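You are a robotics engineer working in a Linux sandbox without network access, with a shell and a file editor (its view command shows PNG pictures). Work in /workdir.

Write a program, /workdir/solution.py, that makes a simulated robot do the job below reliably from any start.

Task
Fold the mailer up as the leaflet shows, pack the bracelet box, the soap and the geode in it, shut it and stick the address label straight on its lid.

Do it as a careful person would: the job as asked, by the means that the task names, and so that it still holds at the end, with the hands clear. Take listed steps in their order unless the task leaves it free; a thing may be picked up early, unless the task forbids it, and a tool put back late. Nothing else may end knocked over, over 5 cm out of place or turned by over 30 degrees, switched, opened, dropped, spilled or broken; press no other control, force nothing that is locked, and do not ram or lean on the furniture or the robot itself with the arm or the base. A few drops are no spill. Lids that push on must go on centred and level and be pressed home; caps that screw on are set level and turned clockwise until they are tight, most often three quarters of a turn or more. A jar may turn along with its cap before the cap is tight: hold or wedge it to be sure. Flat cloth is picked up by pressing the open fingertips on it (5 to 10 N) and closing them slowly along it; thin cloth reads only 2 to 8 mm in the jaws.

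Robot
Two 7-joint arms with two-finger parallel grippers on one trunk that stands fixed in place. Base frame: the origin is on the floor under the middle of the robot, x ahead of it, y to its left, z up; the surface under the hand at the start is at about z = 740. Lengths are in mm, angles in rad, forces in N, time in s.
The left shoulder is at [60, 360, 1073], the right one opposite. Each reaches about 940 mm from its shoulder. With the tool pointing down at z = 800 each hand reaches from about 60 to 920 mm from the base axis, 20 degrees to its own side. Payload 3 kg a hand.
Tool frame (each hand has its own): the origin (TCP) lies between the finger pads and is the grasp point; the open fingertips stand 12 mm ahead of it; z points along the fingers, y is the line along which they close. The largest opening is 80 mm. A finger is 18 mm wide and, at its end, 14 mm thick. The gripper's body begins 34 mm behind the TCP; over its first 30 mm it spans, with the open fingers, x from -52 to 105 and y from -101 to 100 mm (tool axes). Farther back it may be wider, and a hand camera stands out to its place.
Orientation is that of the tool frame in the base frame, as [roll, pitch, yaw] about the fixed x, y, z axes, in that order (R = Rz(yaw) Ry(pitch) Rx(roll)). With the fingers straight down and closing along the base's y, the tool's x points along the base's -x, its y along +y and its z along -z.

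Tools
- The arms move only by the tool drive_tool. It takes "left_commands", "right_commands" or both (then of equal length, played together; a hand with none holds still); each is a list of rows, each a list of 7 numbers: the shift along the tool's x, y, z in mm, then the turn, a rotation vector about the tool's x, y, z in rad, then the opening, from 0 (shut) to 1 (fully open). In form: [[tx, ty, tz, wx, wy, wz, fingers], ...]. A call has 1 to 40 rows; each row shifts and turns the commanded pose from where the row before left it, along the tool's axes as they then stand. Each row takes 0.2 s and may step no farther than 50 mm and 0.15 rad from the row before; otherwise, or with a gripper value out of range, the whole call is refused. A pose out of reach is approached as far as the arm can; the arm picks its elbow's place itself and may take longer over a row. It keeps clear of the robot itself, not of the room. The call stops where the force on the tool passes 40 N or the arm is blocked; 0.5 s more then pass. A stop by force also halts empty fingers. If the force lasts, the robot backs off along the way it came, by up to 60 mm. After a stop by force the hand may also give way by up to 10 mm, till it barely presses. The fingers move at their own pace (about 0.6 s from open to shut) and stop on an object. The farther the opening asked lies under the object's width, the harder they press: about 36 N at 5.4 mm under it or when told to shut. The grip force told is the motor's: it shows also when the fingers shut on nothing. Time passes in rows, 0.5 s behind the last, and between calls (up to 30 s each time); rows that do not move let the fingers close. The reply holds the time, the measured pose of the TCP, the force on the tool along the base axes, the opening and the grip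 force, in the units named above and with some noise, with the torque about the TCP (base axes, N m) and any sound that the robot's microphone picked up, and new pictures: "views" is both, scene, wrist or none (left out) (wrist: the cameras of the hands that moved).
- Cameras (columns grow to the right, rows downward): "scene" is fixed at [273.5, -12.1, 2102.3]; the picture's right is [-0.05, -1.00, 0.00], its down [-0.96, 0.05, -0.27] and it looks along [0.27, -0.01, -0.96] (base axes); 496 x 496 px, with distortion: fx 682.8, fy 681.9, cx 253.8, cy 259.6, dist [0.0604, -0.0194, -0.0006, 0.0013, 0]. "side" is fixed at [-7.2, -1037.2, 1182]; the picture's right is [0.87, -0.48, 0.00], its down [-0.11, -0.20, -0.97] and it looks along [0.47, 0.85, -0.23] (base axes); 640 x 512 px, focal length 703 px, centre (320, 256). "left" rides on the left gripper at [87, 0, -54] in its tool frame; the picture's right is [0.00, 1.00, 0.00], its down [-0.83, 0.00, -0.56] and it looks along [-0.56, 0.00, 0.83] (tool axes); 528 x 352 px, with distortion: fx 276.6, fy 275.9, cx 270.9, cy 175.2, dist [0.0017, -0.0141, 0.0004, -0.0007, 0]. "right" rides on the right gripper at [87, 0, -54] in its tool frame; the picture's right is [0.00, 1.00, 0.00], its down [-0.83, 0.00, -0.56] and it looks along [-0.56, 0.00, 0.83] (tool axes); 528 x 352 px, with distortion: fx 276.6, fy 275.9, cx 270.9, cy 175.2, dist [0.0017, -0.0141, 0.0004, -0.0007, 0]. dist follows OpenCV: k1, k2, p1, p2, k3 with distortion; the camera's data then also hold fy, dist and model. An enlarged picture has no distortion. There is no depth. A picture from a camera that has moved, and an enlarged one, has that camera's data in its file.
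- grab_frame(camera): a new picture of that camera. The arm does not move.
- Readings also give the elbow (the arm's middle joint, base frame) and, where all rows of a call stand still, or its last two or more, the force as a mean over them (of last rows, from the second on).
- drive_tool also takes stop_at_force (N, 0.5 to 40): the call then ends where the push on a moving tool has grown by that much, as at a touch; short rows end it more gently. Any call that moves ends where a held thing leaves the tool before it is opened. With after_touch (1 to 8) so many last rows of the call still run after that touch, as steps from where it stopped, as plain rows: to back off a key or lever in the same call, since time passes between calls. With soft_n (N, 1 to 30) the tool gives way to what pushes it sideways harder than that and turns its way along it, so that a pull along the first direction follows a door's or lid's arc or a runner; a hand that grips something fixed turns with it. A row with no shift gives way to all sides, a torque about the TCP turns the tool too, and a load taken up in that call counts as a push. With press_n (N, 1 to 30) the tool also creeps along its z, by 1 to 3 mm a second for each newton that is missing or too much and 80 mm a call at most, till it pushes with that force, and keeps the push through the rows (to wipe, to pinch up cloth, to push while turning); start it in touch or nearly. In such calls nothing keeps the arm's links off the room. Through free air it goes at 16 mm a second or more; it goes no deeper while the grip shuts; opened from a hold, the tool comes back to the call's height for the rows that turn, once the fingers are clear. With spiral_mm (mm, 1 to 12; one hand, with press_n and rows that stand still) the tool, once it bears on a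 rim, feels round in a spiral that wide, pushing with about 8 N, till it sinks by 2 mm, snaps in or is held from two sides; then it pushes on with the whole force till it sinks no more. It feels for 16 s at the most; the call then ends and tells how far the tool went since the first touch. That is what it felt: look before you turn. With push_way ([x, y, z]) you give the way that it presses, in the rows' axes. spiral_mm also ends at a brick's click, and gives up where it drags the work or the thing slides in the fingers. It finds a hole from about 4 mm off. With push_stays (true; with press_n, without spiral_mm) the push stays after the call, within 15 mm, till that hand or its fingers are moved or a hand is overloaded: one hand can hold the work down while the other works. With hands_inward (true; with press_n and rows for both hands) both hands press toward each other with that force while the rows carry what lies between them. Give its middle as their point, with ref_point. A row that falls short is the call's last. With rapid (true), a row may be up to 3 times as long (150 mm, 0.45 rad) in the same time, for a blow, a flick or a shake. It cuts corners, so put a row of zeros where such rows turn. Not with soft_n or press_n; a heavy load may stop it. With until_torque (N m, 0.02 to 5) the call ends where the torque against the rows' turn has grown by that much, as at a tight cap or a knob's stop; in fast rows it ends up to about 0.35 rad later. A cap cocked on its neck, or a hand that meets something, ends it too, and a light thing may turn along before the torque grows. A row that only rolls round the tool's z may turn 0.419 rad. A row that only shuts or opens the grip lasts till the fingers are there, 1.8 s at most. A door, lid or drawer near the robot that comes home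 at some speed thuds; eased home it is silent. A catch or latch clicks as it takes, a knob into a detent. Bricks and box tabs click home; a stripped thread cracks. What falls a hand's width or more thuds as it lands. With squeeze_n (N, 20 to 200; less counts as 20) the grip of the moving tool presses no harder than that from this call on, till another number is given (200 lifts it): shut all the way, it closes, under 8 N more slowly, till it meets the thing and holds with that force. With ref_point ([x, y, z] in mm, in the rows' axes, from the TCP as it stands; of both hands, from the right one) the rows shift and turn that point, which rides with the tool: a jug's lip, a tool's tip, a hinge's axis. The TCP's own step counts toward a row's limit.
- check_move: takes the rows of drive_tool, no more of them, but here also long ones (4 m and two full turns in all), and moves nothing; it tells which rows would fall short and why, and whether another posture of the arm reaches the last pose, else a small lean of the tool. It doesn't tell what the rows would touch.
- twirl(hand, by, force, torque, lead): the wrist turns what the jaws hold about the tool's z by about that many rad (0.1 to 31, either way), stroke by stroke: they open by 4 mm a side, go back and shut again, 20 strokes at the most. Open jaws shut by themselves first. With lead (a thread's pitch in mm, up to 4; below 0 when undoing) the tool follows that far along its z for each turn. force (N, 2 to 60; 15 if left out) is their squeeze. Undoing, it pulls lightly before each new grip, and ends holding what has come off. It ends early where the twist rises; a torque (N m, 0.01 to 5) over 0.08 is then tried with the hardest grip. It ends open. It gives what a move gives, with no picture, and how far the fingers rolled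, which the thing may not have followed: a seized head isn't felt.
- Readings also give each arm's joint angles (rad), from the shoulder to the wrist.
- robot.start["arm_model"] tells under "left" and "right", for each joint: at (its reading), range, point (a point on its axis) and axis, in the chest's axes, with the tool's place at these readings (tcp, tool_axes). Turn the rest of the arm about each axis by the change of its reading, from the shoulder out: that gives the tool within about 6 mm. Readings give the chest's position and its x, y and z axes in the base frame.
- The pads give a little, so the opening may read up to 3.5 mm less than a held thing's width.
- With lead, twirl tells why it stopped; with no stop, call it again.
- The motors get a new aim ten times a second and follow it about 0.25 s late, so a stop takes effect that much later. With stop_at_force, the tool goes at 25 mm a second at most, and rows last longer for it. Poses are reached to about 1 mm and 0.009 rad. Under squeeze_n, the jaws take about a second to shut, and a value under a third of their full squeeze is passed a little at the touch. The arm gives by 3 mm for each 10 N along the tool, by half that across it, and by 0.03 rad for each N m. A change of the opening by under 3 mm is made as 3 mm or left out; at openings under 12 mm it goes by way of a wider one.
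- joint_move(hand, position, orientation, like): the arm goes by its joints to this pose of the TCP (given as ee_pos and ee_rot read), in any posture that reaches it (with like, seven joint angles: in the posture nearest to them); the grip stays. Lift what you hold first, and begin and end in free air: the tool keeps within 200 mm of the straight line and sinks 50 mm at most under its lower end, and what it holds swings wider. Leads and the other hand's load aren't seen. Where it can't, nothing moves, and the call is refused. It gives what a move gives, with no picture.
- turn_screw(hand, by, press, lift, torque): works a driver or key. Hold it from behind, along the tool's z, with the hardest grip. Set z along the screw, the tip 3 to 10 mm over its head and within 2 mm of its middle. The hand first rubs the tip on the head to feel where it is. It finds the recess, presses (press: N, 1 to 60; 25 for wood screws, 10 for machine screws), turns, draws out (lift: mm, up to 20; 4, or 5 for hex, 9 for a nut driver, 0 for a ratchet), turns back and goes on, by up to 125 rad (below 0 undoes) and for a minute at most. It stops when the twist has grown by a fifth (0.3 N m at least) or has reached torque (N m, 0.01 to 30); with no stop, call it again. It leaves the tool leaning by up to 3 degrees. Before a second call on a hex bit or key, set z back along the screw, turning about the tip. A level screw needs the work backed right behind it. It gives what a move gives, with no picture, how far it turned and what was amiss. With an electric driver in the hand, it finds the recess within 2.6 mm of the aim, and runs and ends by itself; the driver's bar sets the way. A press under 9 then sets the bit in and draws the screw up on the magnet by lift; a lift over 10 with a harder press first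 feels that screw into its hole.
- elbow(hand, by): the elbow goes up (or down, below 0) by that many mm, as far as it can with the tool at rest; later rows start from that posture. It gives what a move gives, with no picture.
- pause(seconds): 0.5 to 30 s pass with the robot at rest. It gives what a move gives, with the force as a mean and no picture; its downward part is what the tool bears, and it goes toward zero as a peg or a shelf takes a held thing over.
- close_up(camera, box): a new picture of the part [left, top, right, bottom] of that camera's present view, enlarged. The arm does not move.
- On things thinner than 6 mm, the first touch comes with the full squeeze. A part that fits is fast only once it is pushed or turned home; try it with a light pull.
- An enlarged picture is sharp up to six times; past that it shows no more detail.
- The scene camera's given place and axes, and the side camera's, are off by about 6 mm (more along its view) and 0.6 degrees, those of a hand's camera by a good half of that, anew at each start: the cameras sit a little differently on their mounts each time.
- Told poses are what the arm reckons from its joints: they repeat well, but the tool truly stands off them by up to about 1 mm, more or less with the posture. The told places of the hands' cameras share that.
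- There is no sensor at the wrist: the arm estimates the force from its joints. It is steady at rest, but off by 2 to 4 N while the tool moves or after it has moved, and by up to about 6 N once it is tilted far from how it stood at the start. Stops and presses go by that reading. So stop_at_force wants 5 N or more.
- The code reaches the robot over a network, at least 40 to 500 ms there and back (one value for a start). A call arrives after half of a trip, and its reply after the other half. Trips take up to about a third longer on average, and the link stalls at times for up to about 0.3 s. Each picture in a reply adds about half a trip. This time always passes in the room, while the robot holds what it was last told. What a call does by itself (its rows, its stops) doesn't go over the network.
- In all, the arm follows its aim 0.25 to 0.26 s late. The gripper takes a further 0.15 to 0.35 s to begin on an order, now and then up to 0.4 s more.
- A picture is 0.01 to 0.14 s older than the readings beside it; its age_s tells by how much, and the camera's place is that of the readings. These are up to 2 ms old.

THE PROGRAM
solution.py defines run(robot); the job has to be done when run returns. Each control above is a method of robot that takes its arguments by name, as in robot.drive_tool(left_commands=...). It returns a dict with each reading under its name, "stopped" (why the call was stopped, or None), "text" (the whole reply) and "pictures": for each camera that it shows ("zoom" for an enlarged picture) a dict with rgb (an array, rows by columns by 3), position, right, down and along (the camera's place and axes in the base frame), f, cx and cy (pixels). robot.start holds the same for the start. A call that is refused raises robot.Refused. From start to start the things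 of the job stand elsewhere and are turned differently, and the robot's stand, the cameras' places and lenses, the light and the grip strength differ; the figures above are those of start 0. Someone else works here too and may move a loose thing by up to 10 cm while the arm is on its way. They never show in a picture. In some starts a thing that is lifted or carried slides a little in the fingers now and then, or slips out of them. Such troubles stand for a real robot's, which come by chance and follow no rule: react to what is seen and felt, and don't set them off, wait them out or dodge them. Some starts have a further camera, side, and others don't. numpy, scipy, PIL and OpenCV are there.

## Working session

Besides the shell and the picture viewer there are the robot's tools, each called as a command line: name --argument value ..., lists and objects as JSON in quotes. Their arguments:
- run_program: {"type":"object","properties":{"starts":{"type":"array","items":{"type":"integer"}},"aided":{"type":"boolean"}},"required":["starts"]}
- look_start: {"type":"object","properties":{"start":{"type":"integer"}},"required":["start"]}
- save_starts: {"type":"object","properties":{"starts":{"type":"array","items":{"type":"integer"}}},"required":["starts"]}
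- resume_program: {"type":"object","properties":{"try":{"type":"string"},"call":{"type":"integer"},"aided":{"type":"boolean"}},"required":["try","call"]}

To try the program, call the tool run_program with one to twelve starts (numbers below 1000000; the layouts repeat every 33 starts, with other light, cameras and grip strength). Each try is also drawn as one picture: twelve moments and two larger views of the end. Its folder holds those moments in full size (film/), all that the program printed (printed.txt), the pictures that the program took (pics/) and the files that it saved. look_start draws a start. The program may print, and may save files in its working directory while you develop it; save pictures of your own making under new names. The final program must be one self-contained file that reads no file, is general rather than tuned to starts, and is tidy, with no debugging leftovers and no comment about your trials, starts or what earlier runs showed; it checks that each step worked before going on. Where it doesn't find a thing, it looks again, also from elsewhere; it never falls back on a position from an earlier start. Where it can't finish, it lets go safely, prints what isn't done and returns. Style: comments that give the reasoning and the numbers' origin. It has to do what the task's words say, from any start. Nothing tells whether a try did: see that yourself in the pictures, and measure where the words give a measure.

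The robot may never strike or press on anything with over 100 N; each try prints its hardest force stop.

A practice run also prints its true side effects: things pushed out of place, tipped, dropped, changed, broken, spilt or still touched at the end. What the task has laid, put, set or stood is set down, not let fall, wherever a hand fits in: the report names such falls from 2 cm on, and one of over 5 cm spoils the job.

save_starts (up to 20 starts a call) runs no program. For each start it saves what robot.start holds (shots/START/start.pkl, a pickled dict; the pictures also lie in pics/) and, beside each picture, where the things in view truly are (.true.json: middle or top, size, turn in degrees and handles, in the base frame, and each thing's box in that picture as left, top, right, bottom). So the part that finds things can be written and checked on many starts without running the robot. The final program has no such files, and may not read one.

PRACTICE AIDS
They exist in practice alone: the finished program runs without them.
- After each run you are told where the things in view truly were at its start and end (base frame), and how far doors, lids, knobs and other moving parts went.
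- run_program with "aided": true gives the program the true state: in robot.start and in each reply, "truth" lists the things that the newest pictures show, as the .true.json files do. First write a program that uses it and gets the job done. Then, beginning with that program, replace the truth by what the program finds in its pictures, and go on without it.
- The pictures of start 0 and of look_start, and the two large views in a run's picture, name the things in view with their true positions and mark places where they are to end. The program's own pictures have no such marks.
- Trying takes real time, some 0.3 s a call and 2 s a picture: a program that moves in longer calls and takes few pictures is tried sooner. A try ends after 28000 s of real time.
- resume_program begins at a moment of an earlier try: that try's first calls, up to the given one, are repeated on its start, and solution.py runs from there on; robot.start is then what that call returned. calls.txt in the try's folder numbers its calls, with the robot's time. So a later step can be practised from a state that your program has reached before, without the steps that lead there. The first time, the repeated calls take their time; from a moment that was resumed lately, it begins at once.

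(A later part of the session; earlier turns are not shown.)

```bash
cd /workdir && sed -n 200,480p src/e_steps.py
```

```text
        held = self.take(name, False)
        # It is turned so that the hand can take it again with the camera toward the robot.
        yaws = (0, 180) if PACKING[name][3] else (90, -90)
        place = min((flat(*spot, yaw) for yaw in yaws), key=lambda frame: (frame @ np.linalg.inv(held))[:2, 0] @ unit(-45))
        self.put(name, [raised(place @ np.linalg.inv(held), 1)], 50)
        self.room.goods[name] = place

    def clear_ground(self, attempt):
        """Moves the goods that lie on the blank, in the way of the folding or at the end of the arm's reach."""
        room = self.room
        in_use = ground_in_use(room, plan_slides(room, room.mailer, self.walls_at, False), self.walls_at, self.box_at)
        for name in sorted(GOODS, key=lambda name: -room.goods[name][1, 3] if name in room.goods else -1e4):
            if name in room.goods:
                place = room.goods[name][:2, 3]
                cell = tuple(np.rint((place - room.GRID[0, 0, :2]) / room.CELL).astype(int))
                if in_use[cell] > np.hypot(*GOODS[name][:2]) / 2 + 12 and np.linalg.norm(place - SHOULDER['left']) < 765:
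                    continue
            self.park(name, in_use)
        self.look()
        return True

    def pack(self, name):
        """The bracelet box goes on the left, the soap behind on the right and the geode in front of it."""
        room, arms = self.room, self.arms
        u, v, z, _ = PACKING[name]
        self.stand_by(right=SIDE_VIEW)
        self.take(name, True)
        self.look(['right'])
        M = self.frame()
        # Each comes down 4 mm nearer the front than it is to lie, clear of the wall or good behind it.
        self.put(name, [M @ tip([u, v - back, z], down(-90, -90, PACKING_LEAN)) for back in (4 * PACKING[name][3], 0)], 80)
        if name == 'bracelet box':
            # With a finger on its left it could not be set near the wall, so it is pushed there.
            beside, there = (M @ tip([middle + GOODS[name][0] / 2 + 14, v, 17.5], down(-90)) for middle in (u + 7, -44))
            arms.travel({'left': raised(beside, 60)}, {'left': 0.})
            arms.move({'left': beside}, 6)
            arms.move({'left': there}, 4)
            arms.move({'left': [moved(there, 5 * M[:3, 0]), raised(there, 60)]})
        arms.travel({'left': M @ tip([u, v + 25, 200], down(-90))}, {'left': 80.})
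        good = measure_good(self.view('left'), name, apply(M, [u, v, 0])[:2], TABLE + CARD)
        if good is None:
            raise Trouble(f'the {name} is not seen in the box')
        short, long, _ = GOODS[name]
        outline = [[short / 2 * cos(a), long / 2 * sin(a), 0] for a in range(0, 360, 15)] if name == 'geode' else [
            [s * short / 2, t * long / 2, 0] for s in SIDE for t in SIDE]
        outline = apply(np.linalg.inv(M) @ good, outline)
        if np.abs(outline[:, 0]).max() > 79 or outline[:, 1].min() < -48 or outline[:, 1].max() > 58:
            room.goods[name] = good         # the lid's wings and tuck flap would come down on it
            return False
        return True

    # ------------------------------------------------------------ the flat blank

    def slide_blank(self, attempt):
        """Slides the blank between the two hands until its lid lies to the left.

        Only so can the arms reach under the front wall and the lid, each from its own side."""
        room, arms = self.room, self.arms
        for _ in range(5):
            off = [room.mailer[key] - self.walls_at[key] for key in ('x', 'y', 'yaw')]
            if np.hypot(*off[:2]) < 10 and abs(wrap(off[2])) < 4:
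                return True
            pair, stop = plan_slides(room, room.mailer, self.walls_at)[0]
            M = self.frame()
            apart = {hand: M @ P for hand, P in squeezing(pair, -9).items()}
            arms.travel({hand: raised(P, 28) for hand, P in apart.items()}, SQUEEZE_JAWS)
            higher = arms.feel({hand: apart[hand] for hand, point in zip(apart, pair) if apply(M, [*point, 0])[0] > room.edge + 15})
            if max(higher.values(), default=0) > 2.2:
                raise Trouble('a finger came down on the card')

            def squeeze(frames, push, z=.5):
                return {hand: [raised(frame @ P, z + higher.get(hand, .5)) for frame in frames]
                        for hand, P in squeezing(pair, push).items()}
            arms.move(squeeze([M], -9))
            arms.move(squeeze([M], 2.5), 3)                 # about 4 N from each side
            frames = between(room.mailer, stop, int(abs(wrap(stop['yaw'] - room.mailer['yaw'])) / 3) + 2)
            self.expect(stop)
            arms.move(squeeze(frames, 2.5), 12)
            arms.move(squeeze(frames[-1:], -7), 4)
            arms.move(squeeze(frames[-1:], -7, 28))
            self.look()
        return False

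    # ------------------------------------------------------------ front and back wall

    def hold(self, hand, place, depth, opening=80.):
        """Presses the mailer on the table with about 2.3 N for each mm of depth."""
        self.arms.travel({hand: raised(place, 28)}, {hand: opening})
        self.arms.land({hand: place}, depth)

    def let_go(self, hand):
        self.arms.move({hand: raised(self.arms.aim[hand], 12)}, 4)
        self.arms.move({hand: raised(self.arms.aim[hand], 26)})

    def lift_edge(self, hand, crease, way, length, opening, attempt):
        """No finger gets under flat card. So one presses on the cut edge and carries it up by friction,
        along the panel's own arc, to 46 degrees. The panel then stays some 20 degrees up."""
        arms, M = self.arms, self.frame()

        def at(angle, push):
            return M @ at_edge(crease, way, length, angle, push, opening)
        arms.travel({hand: raised(at(0, -7), 28)}, {hand: opening})
        M = raised(M, arms.feel({hand: raised(at(0, -7), -.6)})[hand] - .2)
        arms.move({hand: at(0, -7)})
        outward = way * M[:3, 1]
        for push in (3, 4.5, 6):
            arms.move({hand: at(0, push)}, 1.5)
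            if arms.give(hand) @ outward > 1.5:
                break
        M = moved(M, outward * (arms.give(hand) @ outward - push))      # the edge is where the finger stopped
        push = 2.6 + .8 * attempt
        arms.move({hand: [at(angle, push) for angle in (0, 3, 7, 12, 18, 24, 30, 36, 41, 46 + 2 * attempt)]})
        arms.pause(2)
        arms.move({hand: [at(38, push), at(30, push), at(28, -10), raised(at(28, -14), 20)]})

    def fold_front(self, attempt):
        arms, M = self.arms, self.frame()
        self.hold('left', M @ holding(30, 1, 20), 11)
        if self.angle('front') < 14:
            self.lift_edge('right', -54, -1, WALL_LENGTH, 0., attempt)
            self.expect({'front': 20.})
            self.look(['right'], held=True)
        if self.angle('front') >= 14:
            first = max(17., self.angle('front') - 10)
            arms.travel({'right': raised(M @ under_front(first, 26, 8, 74), 15)}, {'right': 80.})
            arms.move({'right': M @ under_front(first, 26, 8, 72)}, 5)
            self.expect({'front': 82.})
            arms.move({'right': [M @ under_front(angle, ramp(angle, 20, 26, 60, 35), ramp(angle, 20, 8, 140, 12))
                                 for angle in np.linspace(first + 3, 141, 17)]})
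            arms.pause(5)
            arms.move({'right': [M @ under_front(angle, 35, 10) for angle in (130, 115, 100, 85, 70)] + [M @ under_front(62, 35, 0, 80)]})
        self.let_go('left')
        self.look()
        return self.angle('front') > 72

    def curl_tuck(self, attempt):
        """Raises the far end of the lid so that fingers get under it on their way to the back wall."""
        self.hold('right', self.frame() @ holding(145, -1, 22), 11)
        self.lift_edge('left', 215.5, 1, TUCK_LENGTH, 80., attempt)
        self.expect({'tuck': 23.})
        self.let_go('right')
        self.look()
        return self.angle('tuck') > 16

    def fold_back(self, attempt):
        """Lifts the lid until the back wall's crease has taken a set, then pushes on the back wall itself.

        A finger that slides across a crease catches in it, so it lets go and starts again in between."""
        arms, M = self.arms, self.frame()

        def push(*points):
            arms.move({'left': [M @ under_back(*point) for point in points]}, 12)
        self.hold('right', M @ holding(-28, -1, 18), 12)
        if self.angle('back') < 28:
            arms.travel({'left': M @ underneath(287, 32, 1, 24)}, {'left': 80.})
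            arms.move({'left': [M @ underneath(v, z, 1, 24) for v, z in ((276, 20), (273, 10), (260, 10))]}, 6)
            self.expect({'back': 35., 'lid': 0., 'tuck': 22.})
            push((5, 205), (8, 202), (12, 198), (18, 195), (24, 192), (30, 189), (38, 186), (46, 184), (54, 183),
                 *((angle, 182) for angle in (62, 70, 78, 86, 94, 80, 65, 50, 38, 30)))
        else:
            arms.travel({'left': M @ under_back(24, 250)}, {'left': 80.})
        self.expect({'back': 74., 'lid': -22., 'tuck': 22.})
        push(*((angle, 125) for angle in (28, 36, 44, 52, 60, 68, 76, 82)), (84, 100, 45), (84, 72, 45), (92, 62, 45),
             (100, 54, 45), (108, 52, 45), (116, 51, 45), (124, 50, 45), (131, 49, 42), (136, 48, 40), (140, 47, 38))
        arms.pause(5)
        push(*((angle, 50, 42) for angle in (130, 115, 100, 85, 70)), (50, 70, 42), (30, 125), (22, 230))
        self.let_go('right')
        self.look()
        return self.angle('back') > 62 and self.angle('front') > 70

    def turn_box(self, attempt):
        """Takes the front wall as a handle and turns the lid away from the robot."""
        room, arms = self.room, self.arms
        handle = tip([25, -54 - 36 * cos(self.angle('front')), 36], down(180))
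        arms.travel({'right': raised(self.frame() @ handle, 50)}, {'right': 36.})
        arms.move({'right': self.frame() @ handle}, 8)
        arms.grip('right', 0., squeeze_n=30)
        if arms.opening('right') < 1:
            raise Trouble('the front wall is not in the jaws')
        start, goal = room.mailer, self.box_at
        self.expect(goal)
        turns = np.linspace(start['yaw'], start['yaw'] + wrap(goal['yaw'] - start['yaw']), 30)
        arms.move({'right': [flat(goal['x'], goal['y'], yaw) @ handle for yaw in turns]}, 12)
        arms.grip('right', 32.)
        arms.move({'right': raised(arms.aim['right'], 50)})
        self.look()
        return self.in_place()

    def in_place(self):
        off = [self.room.mailer[key] - self.box_at[key] for key in ('x', 'y', 'yaw')]
        return np.hypot(*off[:2]) < 18 and abs(wrap(off[2])) < 8

    # ------------------------------------------------------------ ears and side walls

    def fold_ears(self, s):
        arms, M, hand = self.arms, self.frame(), HAND_ON[s]
        ears = {t: SIDE[s] + name for t, name in ((1, 'back ear'), (-1, 'front ear'))}
        self.hold(opposite(hand), M @ tip([-s * 178, 0, CARD], down(90 + 90 * s)), 10, 70.)
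        for t, name in ears.items():
            if self.angle(name) > 68:
                continue
            first = max(0., self.angle(name) - 15)
            start = M @ at_ear(s, t, first, 16 if t > 0 else 8)
            arms.travel({hand: moved(start, s * 25 * M[:3, 0]) if t > 0 else raised(start, 40)}, {hand: 0.})
            arms.move({hand: start})
            self.expect({name: 82. if t > 0 else 90.})
            arms.move({hand: [M @ at_ear(s, t, angle) for angle in np.linspace(first, 140, 11)]})
            arms.pause(5)
            arms.move({hand: [M @ at_ear(s, t, angle) for angle in (125, 110, 95, 80, 65)]})
            arms.move({hand: moved(arms.aim[hand], s * 40 * M[:3, 0] + [0, 0, 60])})
        self.let_go(opposite(hand))
        self.look()
        return all(self.angle(name) > 68 for name in ears.values())

    def raise_flaps(self, attempt):
        """Lifts both side flaps by their tips at once, so that the two pushes cancel.

        The first lift only curls the tips up; the second takes them with the fingers' flat sides."""
        arms, M = self.arms, self.frame()
        shift = dict.fromkeys(HANDS, np.zeros(3))

        def both(points, step=10.):
            arms.move({HAND_ON[s]: [moved(M @ beside_flap(s, *point), shift[HAND_ON[s]]) for point in points] for s in SIDE}, step)

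        def by_edge(angle, push):
            return 93 + (120.2 - push) * cos(angle) + .9 * sin(angle), 1.5 + (120.2 - push) * sin(angle) - .9 * cos(angle)

        def by_side(angle):
            return (93 + ramp(angle, 2, 118, 15, 116.5, 40, 117, 90, 118) * cos(angle) + 1.5 * sin(angle),
                    118 * sin(angle) - ramp(angle, 2, 3.5, 40, 4, 70, 4.5))
        arms.travel({HAND_ON[s]: M @ beside_flap(s, 222, 28) for s in SIDE}, dict.fromkeys(HANDS, 80.))
        higher = arms.feel({HAND_ON[s]: M @ beside_flap(s, 222, 0) for s in SIDE})
        shift = {hand: np.array([0, 0, higher[hand] - .2]) for hand in HANDS}
        both([by_edge(0, -8)])
        both([by_edge(0, 3)], 2)
        for s in SIDE:                  # the tips are where the fingers stopped
            give = arms.give(HAND_ON[s]) @ M[:3, 0] * s
            shift[HAND_ON[s]] += s * M[:3, 0] * np.clip(give - 3 - .5 * attempt, -2.5, 1.5)
        self.expect({SIDE[s] + name: angle for s in SIDE for name, angle in (('outer', 33.), ('top', 10.), ('inner', 4.))})
        both([by_edge(angle, 3) for angle in (0, 2, 5, 9, 14, 19)])
        arms.pause(1)
        both([by_edge(14, 3), by_edge(9, 3), by_edge(6, -8), (222, 8)])
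        both([(222, .6)], 1.5)
        both([(211, .6)], 2)
        both([by_side(angle) for angle in (4, 7, 11, 15, 20, 25, 30, 36, 42, 48, 54, 61, 68, 75)], 15)
        arms.pause(3)
        both([by_side(angle) for angle in (65, 55, 45, 38)] + [(215, 62), (230, 80)], 15)
        self.look()
        return all(self.flap_height(s) > 50 for s in SIDE)

    def flap_height(self, s):
        return past_flap_tip(*(self.angle(SIDE[s] + name) for name in ('outer', 'top', 'inner')), 0, 0)[1]

    def roll_side(self, s, first):
        """Stands a side wall up, rolls its inner wall over the ears and presses the tabs into their slots.

        The wall's top only passes the ears while front and back wall stand square. The other hand sees to that:
        it holds the front wall and, on the first side, then props the lid."""
        arms, M, hand = self.arms, self.frame(), HAND_ON[s]
        other, v = opposite(hand), -14

        def flap(*folds, lean=20):
            return M @ beside_flap(s, *past_flap_tip(*folds, lean), lean, v=v)

        def astride(u, z):
            return M @ tip([s * u, v, z], down(-90))

        def prop(angle, u=55., radius=130.):
            return M @ tip([-s * u, *(LID_CREASE + radius * unit(angle))], down(90 + 90 * s, 90 + 90 * s, 55))
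        handle = M @ tip([-s * 70, -54, 36], down(90 + 90 * s))
        arms.travel({other: raised(handle, 50), hand: M @ beside_flap(s, 225, 55, 15, v=v)}, {other: 50., hand: 80.})
        arms.move({other: handle})
        arms.grip(other, 0., squeeze_n=60)
        if arms.opening(other) < 1:
            raise Trouble('the front wall is not in the jaws')
        arms.move({other: raised(handle, -3)}, 2)
        folds = [self.angle(SIDE[s] + name) for name in ('outer', 'top', 'inner')]
        entry = flap(folds[0] - 6, *folds[1:], 18, lean=15)
        arms.move({hand: [moved(entry, s * 22 * M[:3, 0]), entry]})
        self.expect({SIDE[s] + 'outer': 90., SIDE[s] + 'top': 50., SIDE[s] + 'inner': 16.})
        arms.move({hand: [flap(*point) for point in (
```

```bash
cd /workdir && sed -n 480,760p src/e_steps.py
```

```text
        arms.move({hand: [flap(*point) for point in (
            (35, 10, 4, 18), (45, 13, 5, 18), (53, 16, 6, 18), (60, 18, 6, 18), (68, 20, 7, 17), (75, 22, 7, 17), (83, 24, 8, 16),
            (90, 26, 8, 16), (91, 33, 10, 15), (91, 42, 13, 15), (91, 47, 15, 14), (91, 52, 16, 14)) if point[0] > folds[0]]}, 12)
        if first:
            arms.move({other: raised(handle, -1)}, jaws={other: 40.})
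            arms.move({other: raised(handle, 50)})
            arms.travel({other: prop(20, 170, 140)}, {other: 0.})
            arms.move({other: [prop(20, 55, 140)] + [prop(angle, 55, ramp(angle, 30, 140, 80, 130)) for angle in range(30, 79, 6)]}, 12)
        arms.move({hand: flap(91, 53, 20, 14)})
        # As the jaws narrow, the outer finger comes in beside the wall and the inner one folds the flap down.
        for opening in (60., 48., 38.):
            arms.move({hand: M @ beside_flap(s, 48, 70, 24, opening, v)}, 5, {hand: opening})
        arms.move({hand: [M @ beside_flap(s, u, z, lean, 38, v) for u, z, lean in ((45, 55, 12), (44, 40, 0), (44, 20, 0))]}, 4)
        arms.move({hand: astride(83, 20)}, 2, {hand: 26.})
        arms.move({hand: astride(87, 20)}, 2, {hand: 17.})
        arms.move({hand: astride(89.5, 20)}, 2, {hand: 0.}, squeeze_n=40)
        closed = arms.opening(hand) < 13        # outer wall, ear and inner wall are 10 mm together
        self.expect({SIDE[s] + 'top': 85., SIDE[s] + 'inner': 95., 'front': 89., 'back': 89.})
        if first:
            arms.move({other: [prop(58), prop(58, 170)]}, 12)
        arms.grip(hand, 30.)
        arms.move({hand: astride(89.5, 85)})
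        if closed:
            self.press_side(s)
        if not first:
            arms.move({other: raised(handle, -1)}, jaws={other: 40.})
            arms.move({other: raised(handle, 50)})
        self.look()
        return closed and self.side_stands(s)

    def side_stands(self, s):
        return self.angle(SIDE[s] + 'outer') > 83 and self.angle(SIDE[s] + 'top') + self.angle(SIDE[s] + 'inner') > 150

    def press_side(self, s):
        """Presses a wall's top with about 25 N. It is home where the fingers sink to the wall's height."""
        arms, hand = self.arms, HAND_ON[s]
        top = self.frame() @ tip([s * 88, 0, 62], down(-90, -90, 8))
        arms.travel({hand: raised(top, 25)}, {hand: 0.})
        arms.land({hand: top}, 12)
        home = arms.pose(hand)[2, 3] - top[2, 3] < 1.5
        self.let_go(hand)
        return home

    def seat_sides(self, attempt):
        home = []
        for s in (1, -1):
            home.append(self.press_side(s))
            self.stand_by(**{HAND_ON[s]: SIDE_VIEW})
        self.room.mailer.update({SIDE[s] + name: angle for s in SIDE for name, angle in (
            ('outer', 90.), ('top', 93.), ('inner', 87.), ('front ear', 90.), ('back ear', 90.))}, front=90., back=90.)
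        self.loose = {'lid', 'tuck'}
        self.look()
        return all(home)

    # ------------------------------------------------------------ the lid

    def fold_tuck(self, attempt):
        """Presses the tuck flap's edge toward the lid's crease. The push goes down into the box, so it needs no holding."""
        self.look()
        arms, M = self.arms, self.frame()
        chord = LID_LENGTH * unit(0) + TUCK_LENGTH * unit(self.angle('tuck'))
        length, slope = np.linalg.norm(chord), 90 + self.angle('lid') + bearing(chord)

        def at(angle, distance):
            return M @ tip([0, *(LID_CREASE + distance * unit(angle))], down(0))
        arms.travel({'right': at(slope, length + 25)}, {'right': 0.})
        arms.move({'right': at(slope, length + 4)}, 8)
        arms.move({'right': at(slope, length - 4)}, 2)
        self.expect({'tuck': 91., 'lid': -22.})
        arms.move({'right': [at(ramp(distance, 100, 92, length, slope), distance) for distance in np.linspace(length - 4, 75, 20)]}, 4)
        arms.pause(5)
        arms.move({'right': at(92, 150)})
        self.look()
        return self.angle('tuck') > 80

    def fold_wing(self, s):
        """One hand stands the lid upright and presses on its top edge, the other sweeps the wing in."""
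        arms, M, hand = self.arms, self.frame(), HAND_ON[s]
        other, name, slope = opposite(hand), SIDE[s] + 'wing', 90 + self.angle('lid')

        def on_nose(angle, dz):
            return raised(M @ tip([0, *(LID_CREASE + 105.5 * unit(angle))], down(-90)), dz)
        self.hold(other, on_nose(slope, 0), 2)
        arms.move({other: [on_nose(angle, -3) for angle in np.linspace(slope, 88, 5)]}, 8)
        arms.move({other: on_nose(88, -9)}, 2)
        self.expect({'lid': -2.})
        first = max(0., self.angle(name) - 15)
        arms.travel({hand: moved(M @ at_wing(s, first, 15), s * 40 * M[:3, 0])}, {hand: 0.})
        self.expect({name: 89.})
        arms.move({hand: [M @ at_wing(s, first, 15)] + [M @ at_wing(s, angle) for angle in np.linspace(first, 153, 13)]})
        arms.pause(5)
        arms.move({hand: [M @ at_wing(s, angle) for angle in (140, 120, 100, 80)] + [moved(M @ at_wing(s, 80), s * 50 * M[:3, 0])]}, 12)
        self.let_go(other)
        self.expect({'lid': -13.})
        self.look()
        return self.angle(name) > 80

    def lower_lid(self, attempt):
        """Draws the lid forward with a fingertip pressed on its top edge: a level push would slide the box."""
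        arms, M, rise = self.arms, self.frame(), 90 - self.angle('lid')

        def on_nose(angle, gap):        # with the rear one of the open fingers
            return M @ tip([0, *(LID_CREASE + (105.5 + gap) * unit(180 - angle) - [47, 0])], down(0))
        arms.travel({'right': raised(on_nose(rise, 0), 28)}, {'right': 80.})
        arms.land({'right': on_nose(rise, 0)}, 3)
        self.expect({'lid': 30.})
        arms.move({'right': [on_nose(angle, ramp(angle, 54, -1, 75, -3)) for angle in np.linspace(rise, 35, 11)]}, 8)
        arms.pause(4)
        arms.move({'right': [on_nose(angle, -1) for angle in (42, 50, 58, 66)] + [on_nose(70, 10), raised(on_nose(70, 10), 20)]}, 8)
        self.look()
        return self.angle('lid') > 15

    def shut_lid(self, attempt):
        """With one finger on the lid and one on the tuck flap, bends the flap in so that it passes the front wall."""
        arms, M = self.arms, self.frame()
        rise, tuck = 94 - self.angle('lid'), self.angle('tuck')
        if rise > 20:
            start = M @ astride_nose(max(rise, 48), tuck, 45)[0]
            arms.travel({'right': start @ pose([0, 0, -45])}, {'right': 45.})
            arms.move({'right': start})
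            self.expect({'lid': 90., 'tuck': 90.})
            arms.move({'right': [M @ astride_nose(angle, tuck, 45)[0] for angle in np.linspace(max(rise, 48), 46, 4)]}, 6)
            for rises, tuck in (((42,), 100), ((37, 32, 27, 22, 17), 115)):
                opening = astride_nose(30, tuck)[1]
                arms.move({'right': [M @ astride_nose(angle, tuck)[0] for angle in rises]}, 3, {'right': opening})
            lean = np.degrees(np.arccos(-arms.aim['right'][2, 2]))
            arms.move({'right': [M @ astride_nose(angle, tuck, opening, tilt)[0]
                                 for angle, tilt in ((15, .7 * lean), (13, .3 * lean), (11, 0), (8, -8))]}, 3)
            arms.move({'right': M @ astride_nose(-6, tuck, opening, -8)[0]}, 2)
        else:
            self.expect({'lid': 90.})
            self.hold('right', M @ tip([0, -25, LID_TOP], down(0)), 6, 0.)
        arms.pause(5)
        self.let_go('right')
        self.look()
        return self.is_shut()

    def is_shut(self):
        return self.angle('lid') > 86 and min(self.angle(name) for name in ('tuck', 'left wing', 'right wing')) > 80

    # ------------------------------------------------------------ the label

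    def seek_label(self):
        room = self.room
        for turn, elevation, distance in ((200, 68, 240), (240, 62, 300), (170, 70, 380)):
            self.arms.travel({'right': camera_pose('right', room.label[:3, 3], bearing(room.label[:, 0]) + turn, elevation, distance)}, {'right': 80.})
            view = self.view('right')
            label = find_label(view)
            if label is not None:
                finer = find_label(view, label[:2, 3], 80)
                return label if finer is None else finer
        return None

    def peel_label(self, attempt):
        """Pinches the corner that stands out of the feeder, from the right, and peels the label up."""
        room, arms = self.room, self.arms
        label = self.seek_label()
        if label is None:
            raise Trouble('the label is not seen on the feeder')
        room.label = label

        def at(y, z):       # 19 mm before the feeder the lower finger clears the peel bar; leant 52 the hand clears the table
            return label @ tip([-19, y, z], down(180, -90, 52))
        arms.travel({'right': at(-85, 14)}, {'right': 24.})
        arms.move({'right': [at(-62, 5), at(-28, 3)]}, 6)
        arms.move({'right': at(-29, 7)}, 2, {'right': 14.})
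        arms.move({'right': at(-30, 10)}, 2, {'right': 0.}, squeeze_n=20)
        arms.move({'right': [at(-34, 18), at(-38, 30)]}, 3)
        arms.move({'right': [at(-44, 45), at(-50, 60), at(-55, 80), at(-60, 110)]}, 5)
        arms.load['right'] = np.array([[-19, 0, 35, 28], [-19, 0, 68, 30]], float)
        if find_label(self.view('scene', label[:3, 3]), label[:2, 3], 80) is None:
            return True
        arms.load['right'] = None
        return False

    def on_lid(self, hand, u, v=LABEL_PLACE[1]):
        """The edge of closed fingertips on the shut lid, each hand leant to its own side."""
        side = 180 if hand == 'left' else 0
        return self.frame() @ tip([u, v, LID_TOP], down(side, side, 45 if hand == 'left' else 25), x=8)

    def lay_label(self, attempt):
        """The glue would pull the lid up and drag the box, so the left hand holds the lid and then the label."""
        arms, M = self.arms, self.frame()
        self.hold('left', self.on_lid('left', -72), 5, 0.)
        arms.travel({'right': raised(M @ laying_label(52), 28)})
        arms.move({'right': M @ laying_label(52)}, 6)
        arms.load['right'] = None
        arms.move({'right': [M @ laying_label(height) for height in (47, 42, 36, 30, 24, 18)]}, 2.5)
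        pin = self.on_lid('left', LABEL_PLACE[0] - 32)
        arms.move({'left': [raised(self.on_lid('left', -72), 12), raised(pin, 12)]}, 8)
        arms.land({'left': pin}, 5)
        arms.move({'right': M @ laying_label(20)}, 2, {'right': 13.})
        arms.move({'right': M @ laying_label(20, 30)}, 1.5)
        arms.move({'right': M @ laying_label(55, 60)})
        self.let_go('left')
        return True

    def smooth_label(self, attempt):
        """Wipes the label down from its fixed end, in lanes as wide as the closed fingers."""
        arms = self.arms
        self.look()
        self.hold('left', self.on_lid('left', -72), 8, 0.)
        for v in LABEL_PLACE[1] + np.array([0, -13, 13]):
            start, end = (self.on_lid('right', LABEL_PLACE[0] + u, v) for u in (-41, 47))
            arms.travel({'right': raised(start, 15)}, {'right': 0.})
            higher = arms.feel({'right': start})['right']
            arms.move({'right': raised(end, higher - 2.5)}, 5)
            arms.move({'right': raised(end, 15)}, 5)
        self.let_go('left')
        views = self.look()
        points = plane(self.frame()[:2, 3], 90, .5, TABLE + LID_TOP)
        for view in views:
            for _, yaw, _, _ in white_patches(view, points, 1.):
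                return self.is_shut() and abs(wrap(yaw + 90 - self.room.mailer['yaw'], -90, 180)) < 5
        return False

    # ------------------------------------------------------------ the order of the steps

    def steps(self):
        """What is to be done, how, and in how many tries at most."""
        return [
            ('find the things', self.survey, 3),
            ('clear the ground', self.clear_ground, 5),
            ('slide the blank into place', self.slide_blank, 4),
            ('fold the front wall', self.fold_front, 4),
            ('raise the end of the lid', self.curl_tuck, 4),
            ('fold the back wall', self.fold_back, 3),
            ('turn the box', self.turn_box, 3),
            ('fold the right ears', lambda attempt: self.fold_ears(1), 3),
            ('fold the left ears', lambda attempt: self.fold_ears(-1), 3),
            ('raise the side flaps', self.raise_flaps, 4),
            ('roll the right wall', lambda attempt: self.roll_side(1, True), 3),
            ('roll the left wall', lambda attempt: self.roll_side(-1, False), 3),
            ('press the side walls home', self.seat_sides, 2),
            *((f'pack the {name}', lambda attempt, name=name: self.pack(name), 5) for name in PACKING),
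            ('fold the tuck flap', self.fold_tuck, 4),
            ('fold the left wing', lambda attempt: self.fold_wing(-1), 3),
            ('fold the right wing', lambda attempt: self.fold_wing(1), 3),
            ('lower the lid', self.lower_lid, 3),
            ('shut the lid', self.shut_lid, 3),
            ('peel the label off', self.peel_label, 3),
            ('lay the label on the lid', self.lay_label, 2),
            ('smooth the label down', self.smooth_label, 2)]

    def recover(self):
        arms = self.arms
        if arms.load['left'] is not None and arms.opening('left') < 20:
            arms.load['left'] = None
        arms.withdraw()
        if self.room.edge is not None:
            self.look()

    def attempt(self, what, step, tries):
        for attempt in range(tries):
            try:
                if step(attempt):
                    return True
                print(f'{what}: not right yet')
            except Trouble as trouble:
                print(f'{what}: {trouble}')
                try:
                    self.recover()
                except Trouble as further:
                    print(f'{what}: {further}')
        return False
```

View /workdir/runs/068_start6/film.png

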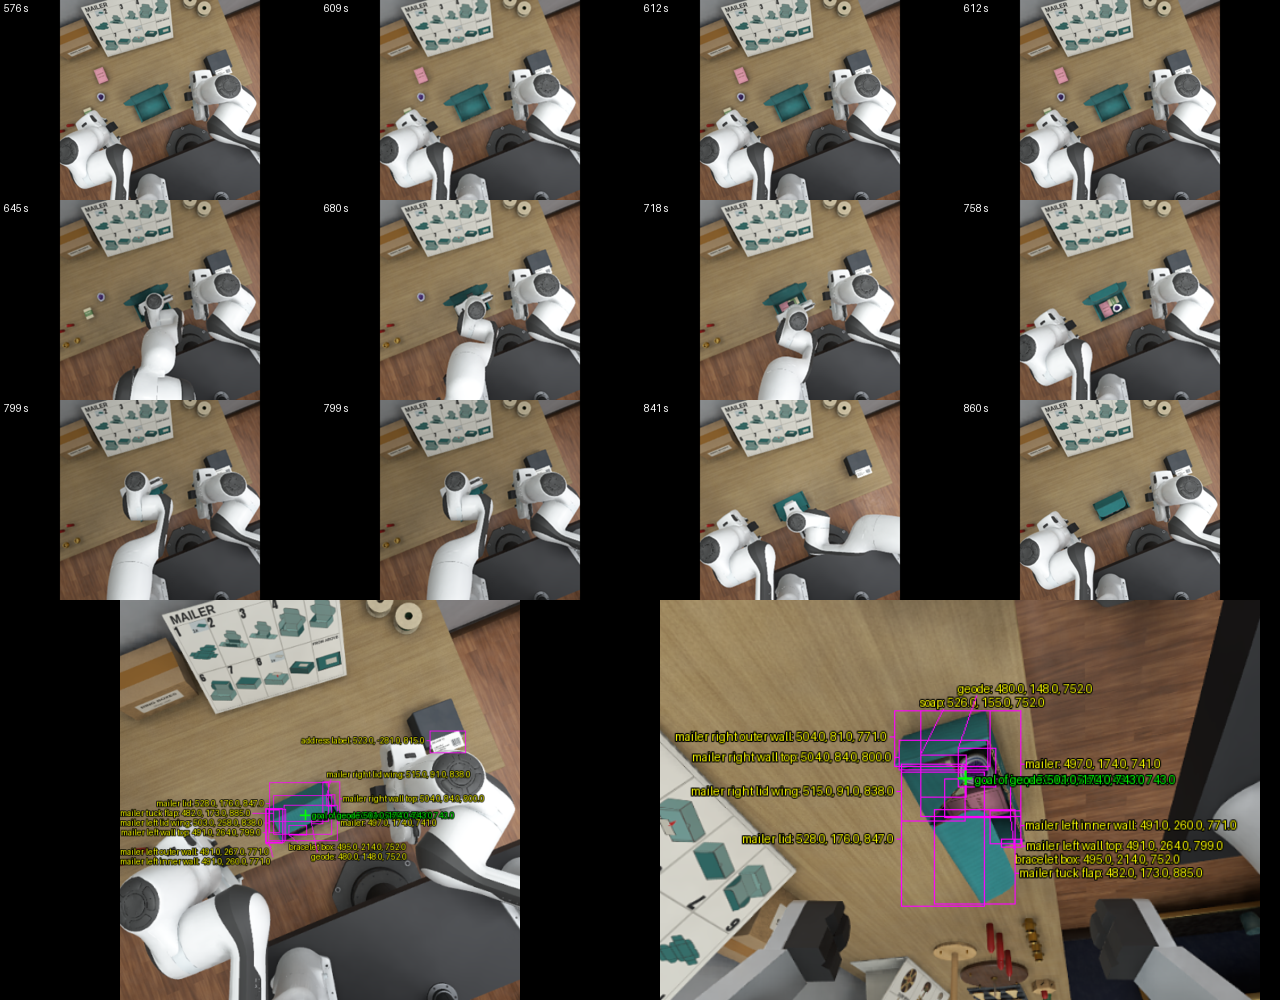

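```bash
cd /workdir && cat dev/lg.sh; dev/lg.sh 068 | cut -c1-260; dev/lg.sh 068 13 19 20 | cut -c1-220 | head -120
```

```text
#!/bin/bash
# lg.sh RUN [STEP...]: summary of a run's log, or all calls of some steps
f=$(ls -d /workdir/runs/$1_*)/log.txt; shift
if [ -z "$1" ]; then grep -E "^====|LOOK|TROUBLE|RESULT False|STOP|SURVEY|heard|out of reach" $f | sed -E 's/np.float64//g; s/the force on the tool passed its limit//; s/ +/ /g' | cut -c1-${W:-230}
else for s in "$@"; do awk -v s="$s" '/^====/{p=($2==s)} p' $f | grep -v -E "grab_frame|close_up|CHECK|stand_by" | sed -E 's/ +/ /g; s/\[ /[/g; s/^([0-9]+) [0-9]+s [a-z_]+:/\1 /; s/>[a-z_]+:/>/g; s/ o80.0//g; s/([0-9]{3})\.[0-9]? /\1 /g' | cut -c1-${W:-200}; done; fi
==== 13 pack the bracelet box (from call 331, 612 s, real 0 s)
 LOOK x=491(+2.8) y=172 yaw=-87 F=90 B=90 L=-18 T=21 lbe=90 lfe=90 lo=90 lt=93 li=87 rbe=90 rfe=90 ro=90 rt=93(+3.8) ri=87(-3.1) [0.1s 0.98]
==== 14 pack the soap (from call 359, 652 s, real 32 s)
 LOOK x=491(+2.9) y=176 yaw=-87 F=90 B=90 L=-18 T=21 lbe=90 lfe=90 lo=90 lt=93 li=87 rbe=90 rfe=90 ro=90 rt=93(+3.8) ri=87 [0.1s 0.98]
==== 15 pack the geode (from call 383, 690 s, real 62 s)
 LOOK x=494(+2.3) y=174 yaw=-86 F=90 B=90 L=-20 T=21 lbe=90 lfe=90 lo=90 lt=93 li=87 rbe=90 rfe=90 ro=90 rt=93(+3.8) ri=87 [0.1s 0.97]
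==== 16 fold the tuck flap (from call 408, 730 s, real 91 s)
 LOOK x=492 y=173(-1.4) yaw=-86 F=90 B=90 L=-21 T=22 lbe=90 lfe=90 lo=90 lt=93 li=87 rbe=90 rfe=90 ro=90 rt=93(+3.8) ri=87(-3.1) [0.2s 0.97]
 LOOK x=493 y=173(-1.3) yaw=-86 F=90 B=90 L=-23 T=84 lbe=90 lfe=90 lo=90 lt=93 li=87 rbe=90 rfe=90 ro=90 rt=93(+3.8) ri=87(-3.1) [0.3s 0.97]
==== 17 fold the left wing (from call 425, 758 s, real 118 s)
 LOOK x=493 y=172(-1.7) yaw=-86 F=90 B=90 L=-13(+2.7) T=84 lbe=90 lfe=90 lw=85(-3.0) lo=90 lt=93 li=87 rbe=90 rfe=90 ro=90 rt=93(+3.8) ri=87 [0.4s 0.97]
==== 18 fold the right wing (from call 443, 793 s, real 158 s)
 LOOK x=493(+1.2) y=172(-1.6) yaw=-86 F=90 B=90 L=-12(+3.0) T=83 lbe=90 lfe=90 lw=85(-2.5) lo=90 lt=93 li=87 rbe=90 rfe=90 rw=86 ro=90 rt=93(+3.8) ri=87 [0.5s 0.97]
==== 19 lower the lid (from call 461, 829 s, real 197 s)
 LOOK x=497 y=173(-1.4) yaw=-86 F=90 B=90 L=26 T=84 lbe=90 lfe=90 lw=85(-2.5) lo=90 lt=93 li=87 rbe=90 rfe=90 rw=86 ro=90 rt=93(+3.8) ri=87 [0.5s 0.96]
==== 20 shut the lid (from call 473, 852 s, real 219 s)
 TROUBLE no clear way for the right hand
 LOOK x=497 y=172(-1.6) yaw=-86 F=90 B=90 L=26 T=83 lbe=90 lfe=90 lw=85(-2.5) lo=90 lt=93 li=87 rbe=90 rfe=90 rw=86 ro=90 rt=93(+3.8) ri=87 [0.2s 0.97]
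 TROUBLE no clear way for the right hand
 LOOK x=497 y=173(-1.4) yaw=-86 F=90 B=90 L=26 T=84 lbe=90 lfe=90 lw=85(-2.5) lo=90 lt=93 li=87 rbe=90 rfe=90 rw=86 ro=90 rt=93(+3.8) ri=87 [0.2s 0.97]
==== 13 pack the bracelet box (from call 331, 612 s, real 0 s)
335 1297>1232 travel 13 |l [781 389 859.8] F[0 0 1] o79.4
 GOOD bracelet box (array([786.5, 389 ]), -90) ([783.0, 389.0, 749.0], 90.0, 0)
338 1297>1244 travel 4 |l [784 388 795.5] F[0 0 0] o79.4
339 1297>1245 move 6 |l [783 389 760.9] F[1 1 0] o79.4
340 1297>1246 grip 1 |l [783 389 760.9] F[0 1 0] o54.7
341 1297>1252 move 5 |l [783 389 810.4] F[0 -1 0] o54.5
 LOOK x=491(+2.8) y=172 yaw=-87 F=90 B=90 L=-18 T=21 lbe=90 lfe=90 lo=90 lt=93 li=87 rbe=90 rfe=90 ro=90 rt=93(+3.8) ri=87(-3.1) [0.1s 0.98]
347 1301>1258 travel 39 |l [490 196 851.1] F[-1 0 0] o54.3
348 1301>1261 move 7 |l [489 195 783.1] F[1 2 2] o54.3
349 1301>1262 move 5 |l [489 194 773.1] F[3 2 1] o54.3
350 1301>1264 grip 1 |l [489 194 773.1] F[3 3 1] o62.3
351 1301>1265 move 8 |l [489 194 852.6] F[2 -1 -1] o62.3
353 1305 travel 5 |l [494 146 830.6] F[1 1 1] o28.9
354 1306 move 11 |l [494 146 768.6] F[1 -1 0] o0.0
355 1307 move 7 |l [493 173 769 ] F[2 0 0] o0.0
356 1308 move 8 |l [493 173 828.8] F[0 0 -2] o0.0
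358 1309 travel 12 |l [517 197 950.9] F[-2 1 0]
 GOOD bracelet box (array([490.6, 214.8]), -87) ([487.0, 214.0, 752.0], 93.0, 0)
 RESULT True
==== 19 lower the lid (from call 461, 829 s, real 197 s)
463 1654 travel 13 |r [521 175 941.8] F[1 2 0]
464 1655 land 3 |r [523 173 919.1] F[0 1 1]
465 1655 land 6 |r [524 174 914 ] F[1 1 6]
466 1657 move 21 |r [414 167 872.6] F[-1 0 5] o79.8
467 1658 pause pause |l [452 361 1050.6] F[1 1 -1] |r [414 167 872.4] F[-1 1 5] o79.8
468 1659 move 13 |r [460 169 939.1] F[1 1 0]
 LOOK x=497 y=173(-1.4) yaw=-86 F=90 B=90 L=26 T=84 lbe=90 lfe=90 lw=85(-2.5) lo=90 lt=93 li=87 rbe=90 rfe=90 rw=86 ro=90 rt=93(+3.8) ri=87 [0.5s 0.96]
 RESULT True
==== 20 shut the lid (from call 473, 852 s, real 219 s)
 TROUBLE no clear way for the right hand
484 1799 withdraw pause |l [442 361 1049 ] F[1 1 0] |r [441 -17.5 1049.4] F[0 2 0]
 LOOK x=497 y=172(-1.6) yaw=-86 F=90 B=90 L=26 T=83 lbe=90 lfe=90 lw=85(-2.5) lo=90 lt=93 li=87 rbe=90 rfe=90 rw=86 ro=90 rt=93(+3.8) ri=87 [0.2s 0.97]
 TROUBLE no clear way for the right hand
500 1799 withdraw pause |l [446 362 1049 ] F[0 1 -1] |r [446 -17.6 1048.9] F[-1 1 0]
 LOOK x=497 y=173(-1.4) yaw=-86 F=90 B=90 L=26 T=84 lbe=90 lfe=90 lw=85(-2.5) lo=90 lt=93 li=87 rbe=90 rfe=90 rw=86 ro=90 rt=93(+3.8) ri=87 [0.2s 0.97]
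```

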